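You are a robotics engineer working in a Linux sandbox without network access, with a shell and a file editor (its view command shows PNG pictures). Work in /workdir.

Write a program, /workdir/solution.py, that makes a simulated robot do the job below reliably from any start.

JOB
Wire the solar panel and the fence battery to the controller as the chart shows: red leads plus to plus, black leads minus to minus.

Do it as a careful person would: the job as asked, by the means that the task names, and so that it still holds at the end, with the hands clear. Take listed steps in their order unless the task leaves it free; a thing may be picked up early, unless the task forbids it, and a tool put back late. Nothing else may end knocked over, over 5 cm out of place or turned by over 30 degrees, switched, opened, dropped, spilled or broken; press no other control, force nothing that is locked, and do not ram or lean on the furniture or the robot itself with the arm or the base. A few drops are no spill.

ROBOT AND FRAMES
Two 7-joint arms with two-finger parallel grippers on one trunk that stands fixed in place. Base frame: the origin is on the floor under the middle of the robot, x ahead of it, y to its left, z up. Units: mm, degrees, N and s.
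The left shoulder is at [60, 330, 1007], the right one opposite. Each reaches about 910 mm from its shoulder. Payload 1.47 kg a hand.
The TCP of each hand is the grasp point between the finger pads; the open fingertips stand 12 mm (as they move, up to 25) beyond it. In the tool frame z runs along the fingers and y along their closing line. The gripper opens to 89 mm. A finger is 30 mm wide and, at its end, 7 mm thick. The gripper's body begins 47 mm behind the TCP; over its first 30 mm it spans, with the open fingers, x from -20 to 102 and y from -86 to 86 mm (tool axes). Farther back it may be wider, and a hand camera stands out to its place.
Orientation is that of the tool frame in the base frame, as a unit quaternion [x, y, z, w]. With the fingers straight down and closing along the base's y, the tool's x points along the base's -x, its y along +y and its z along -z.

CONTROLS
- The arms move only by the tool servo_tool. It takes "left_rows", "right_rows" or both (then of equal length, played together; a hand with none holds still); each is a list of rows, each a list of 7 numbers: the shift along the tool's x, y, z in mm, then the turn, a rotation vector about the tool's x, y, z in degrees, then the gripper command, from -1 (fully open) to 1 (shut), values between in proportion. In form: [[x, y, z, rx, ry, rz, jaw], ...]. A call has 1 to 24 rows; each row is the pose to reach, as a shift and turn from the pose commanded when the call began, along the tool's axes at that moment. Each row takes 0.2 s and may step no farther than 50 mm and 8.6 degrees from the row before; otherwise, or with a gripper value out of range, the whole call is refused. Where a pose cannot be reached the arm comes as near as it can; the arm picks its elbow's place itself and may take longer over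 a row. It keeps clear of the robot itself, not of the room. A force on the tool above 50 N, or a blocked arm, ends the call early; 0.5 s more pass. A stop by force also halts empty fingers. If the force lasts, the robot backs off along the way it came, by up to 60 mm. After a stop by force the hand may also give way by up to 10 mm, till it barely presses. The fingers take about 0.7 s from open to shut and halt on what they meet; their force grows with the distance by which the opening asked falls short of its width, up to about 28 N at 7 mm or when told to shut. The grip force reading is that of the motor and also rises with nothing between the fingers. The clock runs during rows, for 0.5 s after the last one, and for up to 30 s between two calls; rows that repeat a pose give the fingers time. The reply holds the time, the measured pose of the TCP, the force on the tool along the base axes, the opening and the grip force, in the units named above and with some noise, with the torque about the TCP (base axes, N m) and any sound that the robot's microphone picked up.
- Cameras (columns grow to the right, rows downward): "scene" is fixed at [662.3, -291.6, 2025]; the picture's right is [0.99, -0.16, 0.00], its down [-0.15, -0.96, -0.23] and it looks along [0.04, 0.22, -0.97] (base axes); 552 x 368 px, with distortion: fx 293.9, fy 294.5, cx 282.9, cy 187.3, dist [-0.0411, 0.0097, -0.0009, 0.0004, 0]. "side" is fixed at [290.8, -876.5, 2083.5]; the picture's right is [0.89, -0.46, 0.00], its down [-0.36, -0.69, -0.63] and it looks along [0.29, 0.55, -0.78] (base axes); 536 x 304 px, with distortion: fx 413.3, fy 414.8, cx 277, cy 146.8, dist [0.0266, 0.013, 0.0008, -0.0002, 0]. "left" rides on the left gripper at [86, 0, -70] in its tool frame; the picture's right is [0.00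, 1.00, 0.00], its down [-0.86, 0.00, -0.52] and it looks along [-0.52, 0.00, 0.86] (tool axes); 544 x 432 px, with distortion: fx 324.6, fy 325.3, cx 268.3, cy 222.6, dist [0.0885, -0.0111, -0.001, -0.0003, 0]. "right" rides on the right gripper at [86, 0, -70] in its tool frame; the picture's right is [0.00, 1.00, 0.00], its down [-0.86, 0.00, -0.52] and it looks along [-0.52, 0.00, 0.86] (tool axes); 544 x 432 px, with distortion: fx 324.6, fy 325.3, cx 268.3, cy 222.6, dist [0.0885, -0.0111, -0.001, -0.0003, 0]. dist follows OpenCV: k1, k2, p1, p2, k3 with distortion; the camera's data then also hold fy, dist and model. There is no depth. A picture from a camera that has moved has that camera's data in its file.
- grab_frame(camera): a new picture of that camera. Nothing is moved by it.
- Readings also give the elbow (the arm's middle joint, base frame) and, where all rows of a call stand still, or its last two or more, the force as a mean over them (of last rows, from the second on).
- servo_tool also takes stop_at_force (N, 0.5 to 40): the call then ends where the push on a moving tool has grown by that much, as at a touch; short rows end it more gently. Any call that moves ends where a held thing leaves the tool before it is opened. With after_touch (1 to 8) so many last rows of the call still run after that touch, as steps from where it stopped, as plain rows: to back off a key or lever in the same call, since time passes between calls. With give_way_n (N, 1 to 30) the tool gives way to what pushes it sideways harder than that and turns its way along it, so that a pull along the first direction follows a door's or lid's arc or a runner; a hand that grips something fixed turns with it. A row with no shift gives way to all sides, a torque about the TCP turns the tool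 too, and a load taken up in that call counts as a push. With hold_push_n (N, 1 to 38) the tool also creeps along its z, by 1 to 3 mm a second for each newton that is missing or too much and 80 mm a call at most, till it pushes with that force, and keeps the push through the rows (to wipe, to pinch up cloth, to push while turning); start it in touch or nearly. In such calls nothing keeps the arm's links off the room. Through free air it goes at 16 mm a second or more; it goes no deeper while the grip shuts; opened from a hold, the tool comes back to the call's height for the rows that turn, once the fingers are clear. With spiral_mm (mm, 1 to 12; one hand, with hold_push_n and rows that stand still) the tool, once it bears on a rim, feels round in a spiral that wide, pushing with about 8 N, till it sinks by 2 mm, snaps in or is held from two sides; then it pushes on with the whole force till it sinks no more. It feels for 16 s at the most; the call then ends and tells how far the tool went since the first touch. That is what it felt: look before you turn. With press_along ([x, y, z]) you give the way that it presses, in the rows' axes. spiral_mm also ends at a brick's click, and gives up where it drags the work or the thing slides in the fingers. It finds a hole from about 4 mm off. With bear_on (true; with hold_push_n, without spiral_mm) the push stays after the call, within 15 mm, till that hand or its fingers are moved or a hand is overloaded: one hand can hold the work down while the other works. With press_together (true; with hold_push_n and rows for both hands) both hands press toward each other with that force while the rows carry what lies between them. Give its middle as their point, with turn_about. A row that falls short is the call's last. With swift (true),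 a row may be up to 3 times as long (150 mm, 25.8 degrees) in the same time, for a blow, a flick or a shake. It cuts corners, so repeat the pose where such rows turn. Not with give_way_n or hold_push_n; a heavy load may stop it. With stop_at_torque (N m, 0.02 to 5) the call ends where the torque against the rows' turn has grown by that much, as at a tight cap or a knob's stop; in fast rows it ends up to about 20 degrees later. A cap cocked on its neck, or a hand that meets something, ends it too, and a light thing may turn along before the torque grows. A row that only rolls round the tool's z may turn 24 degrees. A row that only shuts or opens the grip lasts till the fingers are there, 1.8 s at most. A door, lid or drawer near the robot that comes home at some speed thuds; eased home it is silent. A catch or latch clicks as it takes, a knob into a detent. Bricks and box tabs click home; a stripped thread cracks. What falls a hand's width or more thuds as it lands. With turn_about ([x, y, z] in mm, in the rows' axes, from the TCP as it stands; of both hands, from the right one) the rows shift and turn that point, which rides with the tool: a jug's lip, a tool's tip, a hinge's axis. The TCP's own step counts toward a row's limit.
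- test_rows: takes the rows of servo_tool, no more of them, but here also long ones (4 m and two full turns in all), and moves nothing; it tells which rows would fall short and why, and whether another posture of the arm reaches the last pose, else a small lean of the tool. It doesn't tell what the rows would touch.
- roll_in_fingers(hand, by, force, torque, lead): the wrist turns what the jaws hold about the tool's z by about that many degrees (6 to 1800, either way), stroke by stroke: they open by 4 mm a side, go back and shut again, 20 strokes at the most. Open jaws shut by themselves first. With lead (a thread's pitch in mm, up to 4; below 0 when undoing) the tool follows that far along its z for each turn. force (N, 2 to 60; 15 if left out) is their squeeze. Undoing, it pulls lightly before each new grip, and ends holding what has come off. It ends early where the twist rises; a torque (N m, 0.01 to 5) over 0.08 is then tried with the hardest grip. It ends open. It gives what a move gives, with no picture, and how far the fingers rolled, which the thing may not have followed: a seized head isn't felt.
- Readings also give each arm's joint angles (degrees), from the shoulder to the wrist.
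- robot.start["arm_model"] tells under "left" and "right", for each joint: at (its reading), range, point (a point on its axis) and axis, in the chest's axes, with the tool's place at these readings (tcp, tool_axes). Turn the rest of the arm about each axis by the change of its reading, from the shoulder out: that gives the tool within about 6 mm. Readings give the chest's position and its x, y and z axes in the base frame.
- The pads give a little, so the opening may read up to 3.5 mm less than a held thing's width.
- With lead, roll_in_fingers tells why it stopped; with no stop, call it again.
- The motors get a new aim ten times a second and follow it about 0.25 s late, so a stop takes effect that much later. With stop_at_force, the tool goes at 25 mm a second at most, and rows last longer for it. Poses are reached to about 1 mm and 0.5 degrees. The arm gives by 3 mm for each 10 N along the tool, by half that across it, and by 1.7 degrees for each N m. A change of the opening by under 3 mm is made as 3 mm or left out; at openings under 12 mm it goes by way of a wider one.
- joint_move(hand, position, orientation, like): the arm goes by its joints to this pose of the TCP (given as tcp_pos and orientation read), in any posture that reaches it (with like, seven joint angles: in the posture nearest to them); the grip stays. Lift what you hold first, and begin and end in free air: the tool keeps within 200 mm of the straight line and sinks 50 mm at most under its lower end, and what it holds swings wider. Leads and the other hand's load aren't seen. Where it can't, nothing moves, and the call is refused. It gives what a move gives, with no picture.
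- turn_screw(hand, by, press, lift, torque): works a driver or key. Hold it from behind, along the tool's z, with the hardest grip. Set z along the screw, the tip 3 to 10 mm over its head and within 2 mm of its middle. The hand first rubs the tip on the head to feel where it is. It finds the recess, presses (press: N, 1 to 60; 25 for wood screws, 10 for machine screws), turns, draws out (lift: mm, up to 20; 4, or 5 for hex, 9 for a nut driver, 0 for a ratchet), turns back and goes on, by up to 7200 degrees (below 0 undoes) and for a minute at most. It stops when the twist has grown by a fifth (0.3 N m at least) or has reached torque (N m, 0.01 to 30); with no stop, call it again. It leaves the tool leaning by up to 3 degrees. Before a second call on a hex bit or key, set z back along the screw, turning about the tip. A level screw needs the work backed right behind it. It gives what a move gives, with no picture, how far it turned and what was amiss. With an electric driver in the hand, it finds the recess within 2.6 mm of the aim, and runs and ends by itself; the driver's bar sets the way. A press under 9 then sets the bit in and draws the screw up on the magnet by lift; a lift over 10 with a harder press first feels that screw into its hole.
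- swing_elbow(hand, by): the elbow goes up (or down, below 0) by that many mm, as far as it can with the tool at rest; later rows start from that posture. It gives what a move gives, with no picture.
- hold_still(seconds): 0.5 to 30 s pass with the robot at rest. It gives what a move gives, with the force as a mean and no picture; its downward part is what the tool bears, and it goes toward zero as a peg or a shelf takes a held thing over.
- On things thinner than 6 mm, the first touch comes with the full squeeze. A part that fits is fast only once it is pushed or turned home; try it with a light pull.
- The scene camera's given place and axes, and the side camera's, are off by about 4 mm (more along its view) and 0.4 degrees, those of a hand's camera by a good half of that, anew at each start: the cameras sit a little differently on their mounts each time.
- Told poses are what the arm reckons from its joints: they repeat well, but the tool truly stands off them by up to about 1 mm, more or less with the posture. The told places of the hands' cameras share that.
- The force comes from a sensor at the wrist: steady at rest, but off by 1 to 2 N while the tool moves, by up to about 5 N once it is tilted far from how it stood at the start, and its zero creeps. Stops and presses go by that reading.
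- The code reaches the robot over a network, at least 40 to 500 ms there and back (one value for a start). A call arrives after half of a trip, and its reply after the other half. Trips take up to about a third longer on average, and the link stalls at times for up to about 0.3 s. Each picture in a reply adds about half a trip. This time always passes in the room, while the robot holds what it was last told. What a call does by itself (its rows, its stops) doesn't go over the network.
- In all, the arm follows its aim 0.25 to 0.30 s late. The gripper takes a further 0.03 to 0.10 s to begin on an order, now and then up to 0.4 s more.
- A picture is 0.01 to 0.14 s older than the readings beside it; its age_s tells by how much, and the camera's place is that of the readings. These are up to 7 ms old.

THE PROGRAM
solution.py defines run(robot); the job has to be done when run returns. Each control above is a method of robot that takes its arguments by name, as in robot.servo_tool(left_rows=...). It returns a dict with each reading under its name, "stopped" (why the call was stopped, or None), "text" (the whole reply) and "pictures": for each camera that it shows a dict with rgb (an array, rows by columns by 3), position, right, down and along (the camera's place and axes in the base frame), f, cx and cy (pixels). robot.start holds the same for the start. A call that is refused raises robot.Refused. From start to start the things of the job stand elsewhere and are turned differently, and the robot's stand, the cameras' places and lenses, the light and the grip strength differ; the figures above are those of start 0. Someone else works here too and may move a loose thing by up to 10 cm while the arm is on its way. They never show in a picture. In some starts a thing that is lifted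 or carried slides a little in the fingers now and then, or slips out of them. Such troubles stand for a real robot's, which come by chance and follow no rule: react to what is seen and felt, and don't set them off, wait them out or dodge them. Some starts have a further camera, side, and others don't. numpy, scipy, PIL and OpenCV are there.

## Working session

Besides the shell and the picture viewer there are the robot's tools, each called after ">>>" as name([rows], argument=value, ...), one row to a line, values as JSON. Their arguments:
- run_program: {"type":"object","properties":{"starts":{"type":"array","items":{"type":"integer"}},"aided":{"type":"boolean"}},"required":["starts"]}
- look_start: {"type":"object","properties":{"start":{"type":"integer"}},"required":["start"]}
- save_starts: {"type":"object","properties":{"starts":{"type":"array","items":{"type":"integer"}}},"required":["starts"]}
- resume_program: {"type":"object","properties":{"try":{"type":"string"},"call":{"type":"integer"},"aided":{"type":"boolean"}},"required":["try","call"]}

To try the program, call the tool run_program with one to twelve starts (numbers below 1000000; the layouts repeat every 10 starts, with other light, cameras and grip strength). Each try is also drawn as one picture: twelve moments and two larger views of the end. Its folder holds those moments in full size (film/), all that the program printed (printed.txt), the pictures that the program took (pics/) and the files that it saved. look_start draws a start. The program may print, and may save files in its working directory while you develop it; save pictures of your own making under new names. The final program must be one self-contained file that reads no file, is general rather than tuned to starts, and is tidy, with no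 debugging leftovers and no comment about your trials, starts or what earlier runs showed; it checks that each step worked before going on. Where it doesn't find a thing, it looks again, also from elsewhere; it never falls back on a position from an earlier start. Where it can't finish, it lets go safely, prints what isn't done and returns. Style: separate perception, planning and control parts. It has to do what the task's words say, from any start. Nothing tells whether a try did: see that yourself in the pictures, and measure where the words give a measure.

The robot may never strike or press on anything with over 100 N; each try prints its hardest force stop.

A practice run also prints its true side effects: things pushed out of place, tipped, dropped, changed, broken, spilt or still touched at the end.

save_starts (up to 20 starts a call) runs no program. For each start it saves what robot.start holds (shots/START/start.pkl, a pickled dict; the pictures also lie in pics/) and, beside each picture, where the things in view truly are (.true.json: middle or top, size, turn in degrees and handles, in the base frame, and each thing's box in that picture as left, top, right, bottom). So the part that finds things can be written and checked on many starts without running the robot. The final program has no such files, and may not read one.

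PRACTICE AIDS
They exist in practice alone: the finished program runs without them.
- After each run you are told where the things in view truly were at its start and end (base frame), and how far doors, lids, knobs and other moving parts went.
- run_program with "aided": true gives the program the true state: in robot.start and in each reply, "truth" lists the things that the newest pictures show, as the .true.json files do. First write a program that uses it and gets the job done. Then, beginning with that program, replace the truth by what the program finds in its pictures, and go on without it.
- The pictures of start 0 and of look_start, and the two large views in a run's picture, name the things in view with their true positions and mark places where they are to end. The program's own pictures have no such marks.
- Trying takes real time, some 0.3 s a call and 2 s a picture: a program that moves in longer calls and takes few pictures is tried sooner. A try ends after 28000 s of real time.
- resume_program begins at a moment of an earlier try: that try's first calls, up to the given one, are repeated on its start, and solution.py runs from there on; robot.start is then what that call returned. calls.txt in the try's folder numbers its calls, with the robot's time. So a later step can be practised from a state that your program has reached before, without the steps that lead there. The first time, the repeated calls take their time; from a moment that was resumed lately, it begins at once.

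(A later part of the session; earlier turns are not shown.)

```bash
cd /workdir && cat src/a_parts.py src/d_planning.py
```

```text
"""Wire the solar panel and the fence battery to the charge controller.

The parts, in order: dimensions and geometry, perception (pictures to poses),
planning (poses to grasps, pushes and paths), control (arm motions) and the job.
Lengths are in mm, angles in degrees, forces in N, all in the robot's base frame.
"""
import itertools
from dataclasses import dataclass

import cv2
import numpy as np
from scipy.spatial.transform import Rotation

# ============================================================================
# Dimensions and geometry
# ============================================================================

UP = np.array([0.0, 0.0, 1.0])
LEFT, RIGHT = 1, -1

SOCKET_HEIGHT = 38.0        # of every socket's axis over the bench
SOCKET_PITCH = 45.0         # plus (red disc, on the left) to minus (black disc)
CONTROLLER_PAIR = 52.5      # from the controller's middle to that of either socket pair
BATTERY_SIZE = (98.0, 151.0, 106.0)
PLUG_WIDTH = 14.0
PLUG_NOSE = 13.0            # from a plug's middle to the front of its body
PLUG_TIP = 27.0             # ... to the tip of its pin, and back to the end of its boot
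CORD_WIDTH = 4.5
CORD_LENGTH = 345.0
CORD_STEP = 7.5             # between the points that describe a cord

CAMERA_PLACE = np.array([86.0, 0.0, -70.0])     # in the tool frame
CAMERA_TILT = 31.0                              # tool tilt at which the camera looks straight down
FULL_OPENING = 89.0


def direction(heading):
    """The level unit vector of a heading, or of each in an array."""
    angle = np.radians(heading)
    return np.stack([np.cos(angle), np.sin(angle), np.zeros_like(angle)], axis=-1)


def heading_of(vector):
    return np.degrees(np.arctan2(vector[..., 1], vector[..., 0]))


def wrapped(angle):
    return (angle + 180.0) % 360.0 - 180.0


def level_frame(heading):
    return np.column_stack([direction(heading), direction(heading + 90.0), UP])


def level_distance(a, b):
    return np.linalg.norm((np.asarray(a) - b)[..., :2], axis=-1)


def at_height(point, height):
    return np.array([point[0], point[1], height])


def grid_points(xs, ys, z=0.0):
    return np.array([(x, y, z) for x in xs for y in ys], float)


def tool_frame(heading, tilt):
    """The tool's axes with its camera side toward a heading and the fingers tilted that way from straight down."""
    ahead, angle = direction(heading), np.radians(tilt)
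    x, z = ahead * np.cos(angle) + UP * np.sin(angle), ahead * np.sin(angle) - UP * np.cos(angle)
    return np.stack([x, np.cross(z, x), z], axis=-1)


def make_boxes(*extents):
    """Boxes from (x0, x1, y0, y1, z0, z1), each as its middle and three half axes."""
    spans = np.array(extents, float).reshape(-1, 3, 2)
    halves = np.abs(spans[..., 1] - spans[..., 0]) / 2
    return np.concatenate([spans.mean(axis=2)[:, None], halves[:, None] * np.eye(3)], axis=1)


def placed(boxes, origin, frame):
    moved = boxes @ frame.T
    moved[:, 0] += origin
    return moved


def corners(boxes):
    signs = np.array(list(itertools.product((-1, 1), repeat=3)))
    return boxes[:, :1] + signs @ boxes[:, 1:]


def box_gaps(first, second):
    """For each of the first boxes its least gap to the second ones, by separating axes; below 0 they overlap."""
    a, b = np.broadcast_arrays(first[:, None], second[None])
    crossed = np.cross(a[:, :, 1:, None], b[:, :, None, 1:]).reshape(*a.shape[:2], 9, 3)
    axes = np.concatenate([a[:, :, 1:], b[:, :, 1:], crossed], axis=2)
    axes /= np.linalg.norm(axes, axis=-1, keepdims=True) + 1e-9
    along = np.abs(np.concatenate([a[:, :, :1] - b[:, :, :1], a[:, :, 1:], b[:, :, 1:]], axis=2)
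                   @ axes.swapaxes(2, 3))
    return (along[:, :, 0] - along[:, :, 1:].sum(axis=2)).max(axis=-1).min(axis=1)


def point_gaps(points, boxes):
    """The distance of each point (rows) from each box (columns)."""
    halves = np.linalg.norm(boxes[:, 1:], axis=-1)
    local = np.einsum('nbj,bij->nbi', points[:, None] - boxes[:, 0], boxes[:, 1:]) / halves
    return np.linalg.norm(np.maximum(np.abs(local) - halves, 0), axis=-1)


def fingertip_reach(opening):
    """How far the fingertips stand beyond the TCP."""
    return 25.0 - 12.5 * (max(opening - 31.0, 0.0) / 58.0) ** 2


def hand_boxes(opening):
    """The hand's shape in the tool frame; the four finger boxes come first."""
    inner, tip = opening / 2, fingertip_reach(opening)
    fingers, links = [], []
    for side in (1, -1):
        fingers += [(-15, 15, side * inner, side * (inner + 7), tip - 10, tip),
                    (-16, 16, side * inner, side * (inner + 15), tip - 45, tip - 10)]
    for spread, low, high in ((31, -20, -28), (42, -28, -36), (52, -36, -65)):
        half = min(inner + spread, 86)
        links.append((-16, 16, -half, half, high, low))
    return make_boxes(*fingers, *links, (-30, 30, -52, 52, -80, -47), (-60, 40, -52, 52, -250, -80),
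                      (65, 104, -18, 18, -95, -47))


DEVICE_SHAPES = {   # x into the socket face, y to the left of its middle, z from the bench
    'controller': make_boxes((0, 90, -111, 111, 0, 90), (25, 65, -130, 130, 0, 8)),
    'panel': make_boxes((0, 60, -56, 56, 0, 90), (10, 50, -75, 75, 0, 8), (50, 115, -78, 78, 0, 90),
                        (115, 180, -78, 78, 0, 150), (180, 250, -78, 78, 0, 215)),
    'battery': make_boxes((0, BATTERY_SIZE[0], -BATTERY_SIZE[1] / 2, BATTERY_SIZE[1] / 2, 0, BATTERY_SIZE[2])),
}
PLUG_SHAPE = make_boxes((-15, PLUG_NOSE, -7, 7, -7, 7), (-PLUG_TIP, PLUG_TIP, -4, 4, -4, 4))


@dataclass
class HandPose:
    """A place of the TCP, with the heading and tilt of tool_frame."""
    tcp: np.ndarray
    heading: float
    tilt: float

    @property
    def frame(self):
        return tool_frame(self.heading, self.tilt)

    def shifted(self, shift):
        return HandPose(self.tcp + shift, self.heading, self.tilt)

    def at_height(self, height):
        return HandPose(at_height(self.tcp, height), self.heading, self.tilt)


@dataclass
class Plug:
    """A plug's middle, and the heading in which its pin points."""
    middle: np.ndarray
    heading: float
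    score: float = 0.0

    @property
    def boot(self):
        return self.middle - PLUG_TIP * direction(self.heading)

    @property
    def boxes(self):
        return placed(PLUG_SHAPE, self.middle, level_frame(self.heading))


@dataclass
class Lead:
    """A lead's loose plugs, and its cord as a row of points from the first one."""
    plugs: list
    cord: np.ndarray
    score: float = 0.0

    @property
    def beyond_doubt(self):
        return self.score > 1.45 and all(plug.score > 0.7 for plug in self.plugs)

    @property
    def points(self):
        tips = [plug.middle + k * direction(plug.heading) for plug in self.plugs for k in (-12, 8, 24)]
        return np.vstack([self.cord, *tips])


@dataclass
class Socket:
    """The mouth of a socket, and the heading in which a plug goes in."""
    mouth: np.ndarray
    heading: float
    colour: str

    @property
    def seated_plug(self):
        return Plug(self.mouth - PLUG_NOSE * direction(self.heading), self.heading)


@dataclass
class Device:
    """A box with sockets: the middle of its socket face at their height, and the heading into it."""
    kind: str
    face: np.ndarray
    heading: float

    @property
    def boxes(self):
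        return placed(DEVICE_SHAPES[self.kind], self.face - SOCKET_HEIGHT * UP, level_frame(self.heading))

    def socket(self, colour, pair=0):
        """The plus (red) or minus (black) socket; on the controller, of its LEFT or RIGHT pair."""
        offset = pair * CONTROLLER_PAIR + (0.5 if colour == 'red' else -0.5) * SOCKET_PITCH
        return Socket(self.face + offset * direction(self.heading + 90.0), self.heading, colour)



# ============================================================================
# Planning
# ============================================================================

SHOULDER = np.array([60.0, 330.0, 1007.0])
HAND_LENGTH = 247.0         # from the wrist to the TCP
ELBOW_OUT = 62.0            # with the elbow swung out this far, the wrist stays bent in all working poses
TRAVEL_HEIGHT = 150.0       # of the TCP over the bench: the fingertips pass over the battery
CARRY_HEIGHT = 75.0         # ... with a plug whose lead is seated at its other end
TOW_HEIGHT = 265.0          # ... with a plug whose lead trails
HANG_HEIGHT = 400.0         # ... with a plug whose lead hangs clear of the bench
STAND_OFF = 28.0            # from the pin's tip to the socket while the camera checks both
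WEAK_TILT = 42.0            # tilted so far, the pads hold a lying plug by their corners only
LONGEST_HANG = 230.0        # what hangs farther than this from the hand trails on the bench
LAID = 0.85                 # the share of its hanging length over which a lead is laid down
WORK_STRIP = 165.0          # the depth of bench in front of the controller that the plans count on
WORK_WIDTH = 510.0          # ... and its width to either side of the robot


@dataclass
class Grasp:
    """Where the hand takes a plug or a cord, and its opening on the way there."""
    pose: HandPose
    opening: float


@dataclass
class Handle:
    """A place on a cord, or a plug, by which a lead can be moved."""
    point: np.ndarray
    heading: float          # of the cord or the plug
    pointing: float         # toward the lead's loose tips
    hang: float             # how far the hand lifts it
    plug: Plug = None


@dataclass
class Clutter:
    """What a grasp on a lead has to miss: boxes that stand firm, loose plugs, and points along the other lead."""
    obstacles: np.ndarray
    plugs: list
    cords: np.ndarray

    def without(self, plug):
        """The same, less the plug that is nearest to a given one, if one is given."""
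        gaps = [np.inf if plug is None else level_distance(other.middle, plug.middle) for other in self.plugs]
        others = [other for other, gap in zip(self.plugs, gaps) if plug is None or gap > max(min(gaps), 12)]
        return Clutter(self.obstacles, others, self.cords)

    def with_boxes(self, *boxes):
        return Clutter(np.vstack([self.obstacles, *boxes]), self.plugs, self.cords)


def azimuth(point, side):
    return heading_of(point - SHOULDER * (1, side, 1))


def overreach(pose, side):
    """How far a pose lies beyond the arm's easy stretch."""
    along = pose.frame[..., 2]
    to_shoulder = SHOULDER * (1, side, 1) - (pose.tcp - HAND_LENGTH * along)
    axial, radial = (to_shoulder * along).sum(axis=-1), np.linalg.norm(np.cross(to_shoulder, along), axis=-1)
    return np.maximum(np.hypot(axial, radial - 76) - 628, 0)


def in_reach(pose, side):
    """Whether the arm gets to a pose with some stretch and wrist roll to spare."""
    roll = pose.heading - azimuth(pose.tcp, side)
    return (overreach(pose, side) == 0) & (np.abs(roll) <= 160) & (np.abs(pose.heading) <= 172)


def overhang(points, bench_front):
    """How far points lie outside the part of the bench that the plans count on."""
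    return np.maximum(np.maximum(bench_front - points[:, 0], np.abs(points[:, 1]) - WORK_WIDTH), 0)


def elbow_correction(elbow, pose, side):
    """How far the elbow has to rise to stand at ELBOW_OUT from the top of its circle."""
    shoulder = SHOULDER * (1, side, 1)
    axis = pose.tcp - HAND_LENGTH * pose.frame[:, 2] - shoulder
    axis /= np.linalg.norm(axis)
    radial = elbow - shoulder - ((elbow - shoulder) @ axis) * axis
    return float(np.linalg.norm(radial) * np.cos(np.radians(ELBOW_OUT)) * np.hypot(*axis[:2]) - radial[2])


def waypoints(poses, step, turn):
    """The poses after the first, with others between them so that no step is longer or turns more than given."""
    way = []
    for start, end in zip(poses, poses[1:]):
        shift, heading, tilt = end.tcp - start.tcp, end.heading - start.heading, end.tilt - start.tilt
        count = int(np.ceil(max(np.linalg.norm(shift) / step, np.hypot(heading, tilt) / turn)))
        way += [HandPose(start.tcp + k * shift, start.heading + k * heading, start.tilt + k * tilt)
                for k in np.linspace(0, 1, count + 1)[1:]]
    return way


def clearance(poses, shape, obstacles):
    """The least gap between the obstacles and a shape, given in the tool frame, at any of the poses."""
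    return box_gaps(np.vstack([placed(shape, pose.tcp, pose.frame) for pose in poses]), obstacles).min()


def reachable(pose, side):
    """The pose itself if it is in reach; else one that is tilted, or tilted and lowered, until it is."""
    options = (HandPose(pose.tcp - drop * UP, pose.heading, pose.tilt + lean)
               for drop in np.arange(0.0, 201.0, 20.0) for lean in (0, 15, -15, 30, -30, 45))
    return next((option for option in options if option.tilt < 60 and in_reach(option, side)), pose)


def route(poses, side, shape, obstacles, lowest):
    """A way from the first pose to the last over those between, raised until it is clear of the obstacles."""
    for height in lowest + np.arange(0.0, 250.0, 25.0):
        raised = [pose if pose.tcp[2] >= height else reachable(pose.at_height(height), side) for pose in poses]
        if clearance([raised[0], *waypoints(raised, 20, 15)], shape, obstacles) > 10:
            break
    return [*raised, poses[-1]]


# ---- Views -----------------------------------------------------------------

def camera_pose(position, heading, tilt):
    return HandPose(np.asarray(position, float) - tool_frame(heading, tilt) @ CAMERA_PLACE, heading, tilt)


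def view_pose(target, side, obstacles, headings, tilts, distances):
    """The first of these poses that is in reach and clear and has the camera aimed at a target; else None."""
    for distance, tilt, heading in itertools.product(distances, tilts, headings):
        position = target - distance * tool_frame(heading, tilt - CAMERA_TILT)[:, 2]
        pose = camera_pose(position, heading, tilt)
        in_sight = point_gaps(np.linspace(target, position, 30)[3:], obstacles).min() > 5
        if in_sight and in_reach(pose, side) and clearance([pose], hand_boxes(FULL_OPENING), obstacles) > 12:
            return pose
    return None


# ---- Grasps ----------------------------------------------------------------

def pad_pose(corner, heading, tilt):
    """The pose that puts the shut pads' lowest corner, the one away from the camera, at a point."""
    return HandPose(corner - tool_frame(heading, tilt) @ (-15, 0, fingertip_reach(0)), heading, tilt)


def grip_pose(plug, tilt):
    """The pose that holds a plug by its sides, with the fingers ending short of its nose."""
    behind = 30 * np.cos(np.radians(tilt)) - 7
    return pad_pose(plug.middle - behind * direction(plug.heading) - 5.5 * UP, plug.heading, tilt)


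def held_shape(tilt):
    """The shape of a hand with a plug in it, in the tool frame."""
    pose = grip_pose(Plug(np.zeros(3), 0.0), tilt)
    return np.vstack([hand_boxes(PLUG_WIDTH), placed(PLUG_SHAPE, -pose.tcp @ pose.frame, pose.frame.T)])


def grasp_fits(grasp, side, clutter):
    """Whether a grasp is in reach, with the hand clear of the obstacles and nothing else at or between the fingers."""
< truncated lines 374-417 >
...for k in sorted(range(3, last - 2), key=lambda k: abs(k - (last // 2 if best is None else best)))]
    plugs = [Handle(plug.middle, plug.heading, plug.heading, LONGEST_HANG, plug) for plug in lead.plugs]
    return plugs + on_cord if plug_first else on_cord + plugs


def handle_grasp(handle, side, clutter, bench):
    """Any grasp on a handle, or None. A plug may be taken askew, since it is only to be laid down elsewhere."""
    skews, length = ((0, 25, -25), 0) if handle.plug is None else ((0, 20, -20, 40, -40, 60, -60), 2 * PLUG_TIP)
    headings = sorted(wrapped(handle.heading + np.array([0.0, 180.0])), key=abs)
    for skew, tilt, heading in itertools.product(skews, (20, 5, 35, 48), headings):
        corner = at_height(handle.point - 4 * direction(heading + skew), bench + 1.5)
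        grasp = Grasp(pad_pose(corner, heading + skew, tilt), 26 + 0.8 * length * abs(np.sin(np.radians(skew))))
        if grasp_fits(grasp, side, clutter.without(handle.plug)):
            return grasp
    return None


def takeable_handle(choices, side, clutter, bench, bench_front):
    """The first of some handles that can be taken, with its grasp; or None."""
    for handle in choices:
        grasp = (handle.plug or handle.point[0] > bench_front) and handle_grasp(handle, side, clutter, bench)
        if grasp:
            return handle, grasp
    return None


# ---- Carrying leads --------------------------------------------------------

def socket_view_pose(socket):
    """The pose from which the camera sees both the held plug and the socket before it."""
    middle = socket.mouth - (STAND_OFF + PLUG_TIP) * direction(socket.heading) + 12 * UP
    return grip_pose(Plug(middle, socket.heading), 42)


def carrying_poses(start, socket, side, device, bench, bench_front, trailing, anew, farther):
    """The poses that take a plug to a socket, round the front of the device on its side.

    If the lead's other plug trails, they run high, so that it follows closely and is left in the open, not drawn
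    against the device or off the bench; and they come down before the device, so that no cord drapes over it.
    Where the device leaves little room, they run on by so much farther, to draw that plug past it. To tow it anew,
    they first lift it off the bench and carry it outward.
    """
    goal = socket_view_pose(socket)
    outline_points = corners(device.boxes).reshape(-1, 3)
    front, outer = outline_points[:, 0].min(), (side * outline_points[:, 1]).max()
    lane, out = min(goal.tcp[0] + 10, front - 40), side * start.tcp[1]
    way = []

    def add(x, outward, height, heading, tilt=start.tilt):
        way.append(reachable(HandPose(np.array([x, side * outward, bench + height]), heading, tilt), side))

    if trailing:
        x, inner = max(lane, bench_front + 50), min(side * socket.mouth[1] + 215, outer + 100)
        wide = max(out - 30, np.clip(inner + 130, outer + 70, outer + 140))
        if anew:
            add(x, out + 60, TOW_HEIGHT, 0.0, 35.0)
            add(x, out + 160, HANG_HEIGHT, 0.0, 35.0)
            add(x + 120, min(inner + 200, WORK_WIDTH - 40), HANG_HEIGHT, 0.0, 35.0)
        else:
            if start.tcp[0] > front and out < outer + 30:
                add(start.tcp[0], wide, CARRY_HEIGHT, start.heading)
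            add(x, wide, TOW_HEIGHT, -side * 35.0)
        add(x, inner, TOW_HEIGHT, -side * 35.0)
    elif start.tcp[0] > lane and out > outer:
        add(lane, max(out - 50, outer), CARRY_HEIGHT, start.heading / 2)
    if lane < goal.tcp[0] and (trailing or out > side * goal.tcp[1] + 120):
        add(lane, side * goal.tcp[1] + 50 - farther, goal.tcp[2] + 20 - bench, -side * 15.0)
    return [start, *way, goal]


def laying_poses(home, handle, grasp, side, clutter, bench_front):
    """The poses that set a hanging lead down tips first, in a clear place near home, and lay it toward the robot."""
    tips = home + grid_points(np.arange(-60.0, 301.0, 15.0), np.arange(-300.0, 301.0, 15.0))
    heading = float(np.clip(wrapped(grasp.pose.heading - handle.pointing), -95, 95))
    stages = [pad_pose(tips + np.array([-back, 0, up]) * handle.hang + 8 * UP, heading, grasp.pose.tilt)
              for back, up in ((0, 1), (0.15, 0.85), (0.55, 0.55), (LAID, 0))]
    strips = np.vstack([make_boxes((x - LAID * handle.hang, x, y - 35, y + 35, z, z + 60)) for x, y, z in tips])
    cost = (0.05 * level_distance(tips, home) + 1.5 * overreach(stages[0], side)
            + 20 * overhang(tips - (LAID * handle.hang, 0, 0), bench_front)
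            + 3 * np.maximum(50 - box_gaps(strips, clutter.obstacles), 0)
            + 1.5 * np.maximum(25 - point_gaps(clutter.cords, strips).min(axis=0, initial=25), 0))
    return [reachable(HandPose(stage.tcp[cost.argmin()], heading, stage.tilt), side) for stage in stages]


def release_pose(pose, side, obstacles, bench, bench_front):
    """Where to let go of a lead after a setback: on the open bench, and with upright fingers, on which no cord hooks.

    The way there slants, so that what hangs is laid out and does not pile up round the hand.
    """
    below, steps = at_height(pose.tcp, bench + 30), np.arange(-150.0, 151.0, 15.0)
    spots = below + grid_points(steps, steps)
    cost = (np.abs(level_distance(spots, below) - 0.6 * (pose.tcp[2] - below[2]))
            + 20 * overhang(spots, bench_front + 30) + 4 * np.maximum(65 - point_gaps(spots, obstacles).min(axis=1), 0))
    for spot, tilt in itertools.product(spots[np.argsort(cost)[:60]], (5.0, 25.0)):
        goal = HandPose(spot, pose.heading, tilt)
        if in_reach(goal, side) and clearance([*waypoints([pose, goal], 20, 15), goal], hand_boxes(26), obstacles) > 2:
            return goal
    return HandPose(below, pose.heading, pose.tilt)


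# ---- Sliding the battery ---------------------------------------------------
# A state of the battery is its middle and heading, (x, y, z, heading). A push runs on an arc: it sets out at a turn
# from the battery's heading and bends by so many degrees for each mm.

ON_FRONT, ON_RIGHT, ON_BACK, ON_LEFT = 0.0, 90.0, 180.0, 270.0
PUSH_STANCES = {    # the height of the touch over the sockets, the hand's tilt and its opening
    ON_FRONT: (2, 28, 80), ON_RIGHT: (28, 6, 50), ON_BACK: (22, -6, 80), ON_LEFT: (28, -6, 50)}
PUSH_BENDS = (0.0, 0.15, -0.15, 0.3, -0.3, 0.45, -0.45)
PUSH_LENGTHS = np.arange(0.0, 181.0, 10.0)
MAY_SHIFT, MAY_TURN = 46.0, 27.0    # how far from where it stood the battery may end
BATTERY_OUTLINE = BATTERY_SIZE * np.vstack([grid_points((-0.5, 0.5), (-0.5, 0, 0.17, 0.33)),
                                            grid_points(np.linspace(-0.5, 0.5, 7), (0.5,))])


def battery_state(battery):
    return np.array([*(battery.face + BATTERY_SIZE[0] / 2 * direction(battery.heading)), battery.heading])


def battery_at(state):
    return Device('battery', state[:3] - BATTERY_SIZE[0] / 2 * direction(state[3]), state[3])


def battery_boxes(states):
    return np.vstack([battery_at(state).boxes for state in states])


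def pushed(states, turn, bend, length):
    swing = bend * length
    chord = (length * np.sinc(swing / 360))[..., None] * direction(states[..., 3] + turn + swing / 2)
    return np.concatenate([states[..., :3] + chord, (states[..., 3] + swing)[..., None]], axis=-1)


def push_pose(states, turn, bend, short=0.0):
    """The right hand's pose with the edges of both fingertips on a side of the battery, or short of it.

    On the left end the fingers stand as far toward the front, away from the controller, as the bend allows.
    """
    rise, tilt, opening = PUSH_STANCES[turn]
    heading, to_side = states[..., 3] + turn % 180, BATTERY_SIZE[1 if turn % 180 else 0] / 2
    forward = np.clip(40 * bend, 0, 12) if turn == ON_LEFT else 0
    touch = (states[..., :3] - (to_side + short) * direction(states[..., 3] + turn)
             - forward * direction(states[..., 3]) + rise * UP)
    edge = (15 * np.sign(tilt), 0, fingertip_reach(opening))
    return HandPose(touch - tool_frame(heading, tilt) @ edge, heading, tilt)


def push_effort(turn, length):
    return (length > 0) * (8 + 6 * (turn == ON_BACK)) + 0.03 * length


def penalty(excesses):
    """What a state costs whose measures exceed their limits by so much, or come near to them."""
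    return sum(np.maximum(excess + 8, 0) + 3 * np.maximum(excess, 0) for excess in excesses)


@dataclass
class Push:
    start: np.ndarray
    turn: float
    bend: float
    length: float

    @property
    def states(self):
        return pushed(self.start, self.turn, self.bend, PUSH_LENGTHS[PUSH_LENGTHS <= self.length])

    @property
    def opening(self):
        return PUSH_STANCES[self.turn][2]


class BatteryPlanner:
    """Plans to slide the battery aside for the wiring, where it is in the way, and back to its place afterward."""

    def __init__(self, home, controller, fixed, bench_front):
        self.home, self.fixed, self.bench_front = home, fixed, bench_front
        self.socket = controller.socket('black', RIGHT)

    def outline(self, states):
        """Points round the battery: how far before the controller's last socket they lie, and how far to its right."""
        local = (self.socket.mouth - spread(states, BATTERY_OUTLINE)) @ level_frame(self.socket.heading)
        return local[..., 0], local[..., 1]

    def cord_needed(self, states):
        """The length of cord from that socket round the battery's left end to its own minus socket."""
        depth, width, _ = np.array(BATTERY_SIZE) / 2
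        marks = np.array([(-depth - 55, -SOCKET_PITCH / 2, 0), (-depth, width, 0), (depth, width, 0)])
        end, *left_corners = spread(states, marks).swapaxes(0, 1)
        start, length = self.socket.mouth - 55 * direction(self.socket.heading), 30.0
        for corner in left_corners:
            in_the_way = np.cross(end - start, corner - start)[:, 2] < 0
            length += in_the_way * level_distance(end, corner)
            end = np.where(in_the_way[:, None], corner, end)
        return length + level_distance(start, end)

    def crowding(self, states):
        """How far each state reaches into the room that the controller's plugs and their cords need."""
        before, right = self.outline(states)
        return np.minimum(56 - before, 16 - right).max(axis=1)

    def wiring_excesses(self, states):
        """To be wired it has to leave room for the hand and before itself, be in a cord's reach and face the robot."""
        before, right = self.outline(states)
        turned = np.abs(wrapped(states[:, 3] - self.socket.heading + 6))
        return [np.minimum(before - 15, 67 - right).max(axis=1), before.max(axis=1) - 118,
                self.cord_needed(states) - (CORD_LENGTH - 50), turned - 46]

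    def resting_excesses(self, states):
        """In the end it has to stand in its place, clear of the controller's plugs and with the cords slack."""
        return [level_distance(states, self.home) - MAY_SHIFT, np.abs(wrapped(states[:, 3] - self.home[3])) - MAY_TURN,
                self.crowding(states), self.cord_needed(states) - (CORD_LENGTH - 10)]

    def resting_cost(self, states):
        excesses = self.resting_excesses(states)
        return 2 * penalty(excesses) + 40 * (np.maximum(*excesses[:2]) > 1)

    def return_costs(self, states, turn):
        """For each state, the least cost of bringing it to rest with at most one push on a side."""
        bends, lengths = np.meshgrid(PUSH_BENDS, PUSH_LENGTHS)
        ends = pushed(states[:, None, None], turn, bends, lengths)
        roomy = self.crowding(ends.reshape(-1, 4)).reshape(ends.shape[:3]) < 0
        free = np.logical_and.accumulate(in_reach(push_pose(ends, turn, bends, 20), RIGHT) & roomy, axis=1)
        costs = self.resting_cost(ends.reshape(-1, 4)).reshape(free.shape) + push_effort(turn, lengths)
        return np.where(free | (lengths == 0), costs, np.inf).min(axis=(1, 2))

    def pushes_aside(self, battery, slack):
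        """The pushes that make room for the wiring; none if the battery is in the way by no more than slack."""
        def cost(states):
            costs = penalty(self.wiring_excesses(states))
            hopeful = costs < costs.min() + 30
            cells, index = np.unique(np.round(states[hopeful] / 5), axis=0, return_inverse=True)
            back = np.minimum(self.return_costs(5 * cells, ON_RIGHT), self.return_costs(5 * cells, ON_BACK))
            costs[hopeful] += np.minimum(back, 300)[index.ravel()] - 300
            return costs

        start = battery_state(battery)
        return self.cheapest(start, PUSH_STANCES, cost) if np.max(self.wiring_excesses(start[None])) > slack else []

    def pushes_back(self, battery):
        """The pushes that bring the battery back to its place; none if it is there."""
        start = battery_state(battery)
        astray = np.max(self.resting_excesses(start[None])[:2]) > 0
        return self.cheapest(start, (ON_RIGHT, ON_BACK, ON_LEFT), self.resting_cost) if astray else []

    def free_length(self, start, turn, bend, margin):
        """How far a push can go with the hand in reach, the battery on the bench and both clear of the fixed things."""
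        push = Push(start, turn, bend, PUSH_LENGTHS[-1])
        gaps, shape = box_gaps(battery_boxes(push.states), self.fixed), hand_boxes(push.opening)
        for k, state in enumerate(push.states):
            pose = push_pose(state, turn, bend, 0 if k else 12)
            if (gaps[k] < min(5, gaps[0] - 0.5) or state[0] < min(self.bench_front + 55, start[0])
                    or not in_reach(pose, RIGHT) or clearance([pose], shape, self.fixed) < margin):
                return PUSH_LENGTHS[max(k - 1, 0)]
        return push.length

    def cheapest(self, start, turns, cost):
        """The one or two pushes that lower a cost of states most for their effort; none if none is worth it."""
        arcs = list(itertools.product(turns, PUSH_BENDS))
        firsts = np.array([(*arc, length) for arc in arcs
                           for length in PUSH_LENGTHS[PUSH_LENGTHS <= self.free_length(start, *arc, margin=5)]])
        seconds = np.array([(*arc, length) for arc in arcs for length in PUSH_LENGTHS])
        halfway = pushed(start, *firsts.T)
        ends = pushed(halfway[:, None], *seconds.T)
        costs = cost(ends.reshape(-1, 4)).reshape(ends.shape[:2])
        costs += push_effort(firsts[:, :1], firsts[:, 2:]) + push_effort(seconds[:, 0], seconds[:, 2])
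        free = {}
        for i, j in zip(*np.unravel_index(np.argsort(costs, axis=None), costs.shape)):
            turn, bend, length = seconds[j]
            if length and (i, turn, bend) not in free:
                free[i, turn, bend] = self.free_length(halfway[i], turn, bend, margin=12)
            if not length or length <= free[i, turn, bend]:
                return [push for push in (Push(start, *firsts[i]), Push(halfway[i], *seconds[j])) if push.length]
```

```bash
cd /workdir && sed -n 150,203p src/d_planning.py; echo ------; cat src/e_control.py
```

```text
    """The shape of a hand with a plug in it, in the tool frame."""
    pose = grip_pose(Plug(np.zeros(3), 0.0), tilt)
    return np.vstack([hand_boxes(PLUG_WIDTH), placed(PLUG_SHAPE, -pose.tcp @ pose.frame, pose.frame.T)])


def grasp_fits(grasp, side, clutter):
    """Whether a grasp is in reach, with the hand clear of the obstacles and nothing else at or between the fingers."""
    shape, tip = hand_boxes(grasp.opening), fingertip_reach(0)
    jaws = make_boxes((-15, 15, -grasp.opening / 2, grasp.opening / 2, tip - 45, tip))
    return (in_reach(grasp.pose, side) and clearance([grasp.pose], shape, clutter.obstacles) > 6
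            and np.all(point_gaps(clutter.cords, placed(jaws, grasp.pose.tcp, grasp.pose.frame)) > CORD_WIDTH)
            and all(clearance([grasp.pose], np.vstack([shape[:4], jaws]), plug.boxes) > 1 for plug in clutter.plugs))


def plug_grasp(plug, side, clutter, kind):
    """A grasp in which a lying plug can be put into a socket on a kind of device, or None.

    Taken askew, a plug turns into line and slips a little forward as the fingers shut.
    """
    firm = (20, 30, 10) if kind == 'battery' else (20, 30, 10, -2)      # the camera has to pass over the battery's top
    clutter = clutter.without(plug)
    for tilts in (firm, (WEAK_TILT,)):
        for skew, opening, tilt in itertools.product((0, 16, -16, 30, -30), (36, 24), tilts):
            heading = plug.heading + skew
            pose = grip_pose(Plug(plug.middle + 0.1 * abs(skew) * direction(heading), heading), tilt)
            grasp = Grasp(pose, opening + 0.3 * abs(skew))
            if grasp_fits(grasp, side, clutter):
                return grasp
    return None


def takeable_plug(lead, side, clutter, kind):
    """The plug of a lead that is best taken for a socket as it lies: firmly, and else the inner one; or None."""
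    grasps = [(plug, plug_grasp(plug, side, clutter, kind)) for plug in lead.plugs]
    ranked = [((grasp.pose.tilt == WEAK_TILT, side * plug.middle[1]), plug) for plug, grasp in grasps if grasp]
    return min(ranked, key=lambda pair: pair[0])[1] if ranked else None


def caught_at(lead, battery):
    """The index of the point where a lead's cord lies hard against the battery, maybe under its edge; or None."""
    gaps = point_gaps(lead.cord, battery.boxes)
    return gaps.argmin() if gaps.min() < 4 else None


def handles(lead, best, plug_first):
    """The places by which a loose lead can be moved: on its cord, from a given point or the middle out; its plugs."""
    cord, last = lead.cord, len(lead.cord) - 1
    tips = (cord[0] + cord[-1]) / 2
    on_cord = [Handle(cord[k], heading_of(cord[k + 1] - cord[k - 1]), heading_of(tips - cord[k]),
                      min(CORD_STEP * max(k, last - k) + 2 * PLUG_TIP, LONGEST_HANG))
               for k in sorted(range(3, last - 2), key=lambda k: abs(k - (last // 2 if best is None else best)))]
    plugs = [Handle(plug.middle, plug.heading, plug.heading, LONGEST_HANG, plug) for plug in lead.plugs]
    return plugs + on_cord if plug_first else on_cord + plugs

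------

# ============================================================================
# Control
# ============================================================================

GUARD_FORCE = 12.0          # ends any slow move near the things on the bench
TUG_FORCE = 25.0            # more than it takes to draw out a plug, or a cord from under the battery's edge
SLIDE_FORCE = 36.0          # more than it takes to slide the battery
LIGHT_PULL = 2.5            # a seated plug holds against this
IN_HOLE = 4.5               # a pin that has gone this far past the socket's face is in the hole
PUSH_STEPS = [(18, 0)] * 7 + [(20, rock) for rock in (2, 0, -2, 0, 4, 4, 0, -4, -4, 0)] + [
    (26, rock) for rock in (0, 3, 6, 6, 3, 0, -3, -6, -6, -3, 0, 0)]        # each a force and a tilt about the pin


class Setback(Exception):
    """A step has not worked out; the job recovers from it and tries again."""


class Arm:
    """One arm with its gripper and camera, and their latest readings."""

    def __init__(self, robot, side):
        self.robot, self.side = robot, side
        self.name = 'left' if side == LEFT else 'right'
        self.asked_opening = FULL_OPENING
        self.mount_error = np.zeros(3)
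        self.read(robot.start)

    def read(self, reply):
        self.reply = reply
        self.frame = Rotation.from_quat(reply[f'{self.name}_orientation']).as_matrix()
        self.pose = HandPose(np.array(reply[f'{self.name}_tcp_pos'], float),
                             float(wrapped(heading_of(self.frame[:, 1]) + 90.0)),
                             float(np.degrees(np.arctan2(self.frame[2, 0], -self.frame[2, 2]))))
        self.force = np.array(reply[f'{self.name}_ft_force'], float)
        self.elbow = np.array(reply[f'{self.name}_elbow'], float)
        self.opening = reply[f'{self.name}_width']

    def call(self, control, **arguments):
        try:
            self.read(control(**arguments))
        except self.robot.Refused as refusal:
            raise Setback(f'a move was refused ({refusal})') from None

    def move(self, *poses, step=36.0, rest=0, **options):
        """Pass through poses; False if the move was stopped or fell short."""
        way = waypoints([self.pose, *poses], step, 7.0) + [poses[-1] if poses else self.pose] * rest
        jaw = 1 - 2 * self.asked_opening / FULL_OPENING
        for first in range(0, len(way), 24):
            part = way[first:first + 24]
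            rows = [[*((pose.tcp - self.pose.tcp) @ self.frame).tolist(),
                     *Rotation.from_matrix(self.frame.T @ pose.frame).as_rotvec(degrees=True).tolist(), jaw]
                    for pose in part]
            self.call(self.robot.servo_tool, **{f'{self.name}_rows': rows}, **options)
            if self.reply['stopped'] or np.linalg.norm(self.pose.tcp - part[-1].tcp) > 12:
                return False
        return True

    def shift(self, shift, **options):
        return self.move(self.pose.shifted(shift), **options)

    def go(self, *poses, **options):
        """Pass through poses, and take it as a setback if that fails."""
        if not self.move(*poses, **options):
            raise Setback('the hand met something' if self.reply['stopped'] else 'the arm fell short of its goal')

    def creep(self, *poses):
        self.go(*poses, step=20, stop_at_force=GUARD_FORCE)

    def travel(self, goal, obstacles, bench):
        """Take the empty hand to a pose over the bench, in legs after each of which the elbow is set back."""
        shape = hand_boxes(max(self.opening, self.asked_opening))
        for leg in waypoints([self.pose, *route([self.pose, goal], self.side, shape, obstacles, bench + TRAVEL_HEIGHT)],
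                             200, 40):
            self.go(leg)
            correction = elbow_correction(self.elbow, self.pose, self.side)
            if abs(correction) > 25:
                self.call(self.robot.swing_elbow, hand=self.name, by=correction)

    def swing(self, pose):
        """Go by the joints to a pose in free air, with the elbow out so that the wrist stays bent."""
        turn = azimuth(pose.tcp, self.side)
        self.call(self.robot.joint_move, hand=self.name, position=pose.tcp.tolist(),
                  orientation=Rotation.from_matrix(pose.frame).as_quat().tolist(),
                  like=[-self.side * turn - 95, 60, 118, 135, -70, 70, self.side * (pose.heading - turn) + 50])

    def grip(self, opening):
        self.asked_opening = opening
        self.move(rest=2)

    @property
    def holds_plug(self):
        return self.asked_opening == 0 and abs(self.opening - PLUG_WIDTH) < 2.5

    def look(self):
        picture = self.robot.grab_frame(camera=self.name)['pictures'][self.name]
        return View(picture, self.pose.tcp, self.frame, self.opening, self.mount_error)

    def calibrate(self, views):
        """Correct the camera's place, in these views and all later ones, by where they show the open fingers."""
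        error, _ = mount_error(views)
        self.mount_error = self.mount_error + error
        for view in views:
            view.position = view.position + view.tool @ error


def take(arm, grasp, obstacles, bench, lift):
    """Come down on a grasp until the fingertips touch, rise by lift and shut; gives the height over the plan's."""
    arm.asked_opening = grasp.opening
    arm.travel(grasp.pose.at_height(bench + TRAVEL_HEIGHT), obstacles, bench)
    arm.creep(grasp.pose.shifted(18 * UP))
    arm.move(grasp.pose.shifted(-7 * UP), step=2, stop_at_force=4)
    if arm.pose.tcp[2] - grasp.pose.tcp[2] > 6:
        raise Setback('the fingers came down on something')
    arm.shift(lift * UP)
    arm.grip(0)
    return arm.pose.tcp[2] - grasp.pose.tcp[2]


def let_go(arm, opening, away):
    """Open the fingers a little and draw the hand off."""
    arm.grip(opening)
    arm.shift(away, step=20)


def draw_out(arm, plug, tilt, obstacles, bench):
    """Take a plug that stands in a socket and draw it out."""
    pose, ahead = grip_pose(plug, tilt), direction(plug.heading)
    arm.asked_opening = 24
    arm.travel(pose.shifted(60 * UP - 15 * ahead), obstacles, bench)
    arm.creep(pose)
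    arm.grip(0)
    if not arm.holds_plug:
        raise Setback('the fingers missed the plug in its socket')
    arm.go(pose.shifted(-30 * ahead), step=3, stop_at_force=TUG_FORCE)


class Insertion:
    """Seats a held plug by feel, given the pose at which its pin's tip meets the mouth of the socket."""

    def __init__(self, arm, touch, mouth):
        self.arm, self.touch = arm, touch
        self.ahead = direction(touch.heading)
        self.tip = (mouth - touch.tcp) @ touch.frame
        self.unloaded = arm.force
        self.pitch = 0.0        # by which the plug is held nose down

    @property
    def depth(self):
        return (self.arm.pose.tcp - self.touch.tcp) @ self.ahead

    @property
    def push(self):
        return (self.unloaded - self.arm.force) @ self.ahead

    def carry_out(self):
        """True if the plug has snapped in and stays there."""
        self.arm.creep(self.touch.shifted(-18 * self.ahead), self.touch.shifted(-5 * self.ahead))
        self.unloaded = self.arm.force
        self.arm.move(self.touch.shifted(7 * self.ahead), step=1.5, stop_at_force=7)
        seated = self.find_hole() and self.push_home() and self.holds_against_pull()
        self.press(0)
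        return seated

    def press(self, force, rock=0.0):
        """One small step toward a push of this force, giving way to side loads and tilted about the pin by rock."""
        arm = self.arm
        sideways, missing = arm.force - self.unloaded + self.push * self.ahead, force - self.push
        tip = (arm.pose.tcp + arm.frame @ self.tip + np.clip(0.3 * sideways, -1.2, 1.2)
               + (min(0.5 * missing, 2) if missing > 0 else 0.35 * missing) * self.ahead)
        heading, tilt = self.touch.heading, self.touch.tilt + self.pitch + rock
        arm.move(HandPose(tip - tool_frame(heading, tilt) @ self.tip, heading, tilt), step=1, rest=2)

    def find_hole(self):
        """Let the pin slide into the hole, or else feel round for it and learn from its height how the plug is held."""
        inside = IN_HOLE
        for width in (None, 4, 10):
            if width is not None:
                inside = min(inside, self.depth + 3)
                self.press(0)
                along = self.ahead @ self.arm.frame
                self.arm.move(rest=2, hold_push_n=9, spiral_mm=width, press_along=along.tolist())
            for _ in range(3):
                if self.depth < inside:
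                    self.press(11)
            if self.depth >= inside:
                if width is not None:
                    raised = self.arm.pose.tcp[2] - self.touch.tcp[2]
                    self.pitch = float(np.clip(np.degrees(raised / PLUG_TIP), -10, 10))
                return True
        return False

    def push_home(self):
        """Push ever harder, and rock a plug that binds, until it is heard to snap in."""
        for force, rock in PUSH_STEPS:
            if 'snap' in self.arm.reply['text'] or self.depth > 22 or not self.arm.holds_plug:
                break
            self.press(force, rock)
        return 'snap' in self.arm.reply['text']

    def holds_against_pull(self):
        least = self.depth - 3
        for _ in range(8):
            if self.depth > least and self.push > -LIGHT_PULL:
                self.press(-LIGHT_PULL - 2)
        return self.depth > least


def slide_battery(arm, push, obstacles, bench):
    """Make a push and draw the hand off again."""
    poses = [push_pose(state, push.turn, push.bend) for state in push.states]
    start = push_pose(push.start, push.turn, push.bend, short=12)
    arm.asked_opening = push.opening
    arm.travel(start.at_height(bench + TRAVEL_HEIGHT), obstacles, bench)
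    arm.creep(start)
    arm.move(*poses, stop_at_force=SLIDE_FORCE)
    ahead = direction(push.states[-1, 3] + push.turn)
    for _ in range(6):      # the arm gives under the load, so the hand lags
        lag = (poses[-1].tcp - arm.pose.tcp) @ ahead
        if lag < 3 or 'force' in (arm.reply['stopped'] or '') or np.linalg.norm(arm.force) > SLIDE_FORCE:
            break
        arm.shift(min(0.6 * lag, 6) * ahead, step=3, stop_at_force=SLIDE_FORCE - 10)
    back = arm.pose.shifted(-12 * ahead)
    for _ in range(3):
        if level_distance(arm.pose.tcp, back.tcp) > 3:
            arm.move(back, step=7)
```

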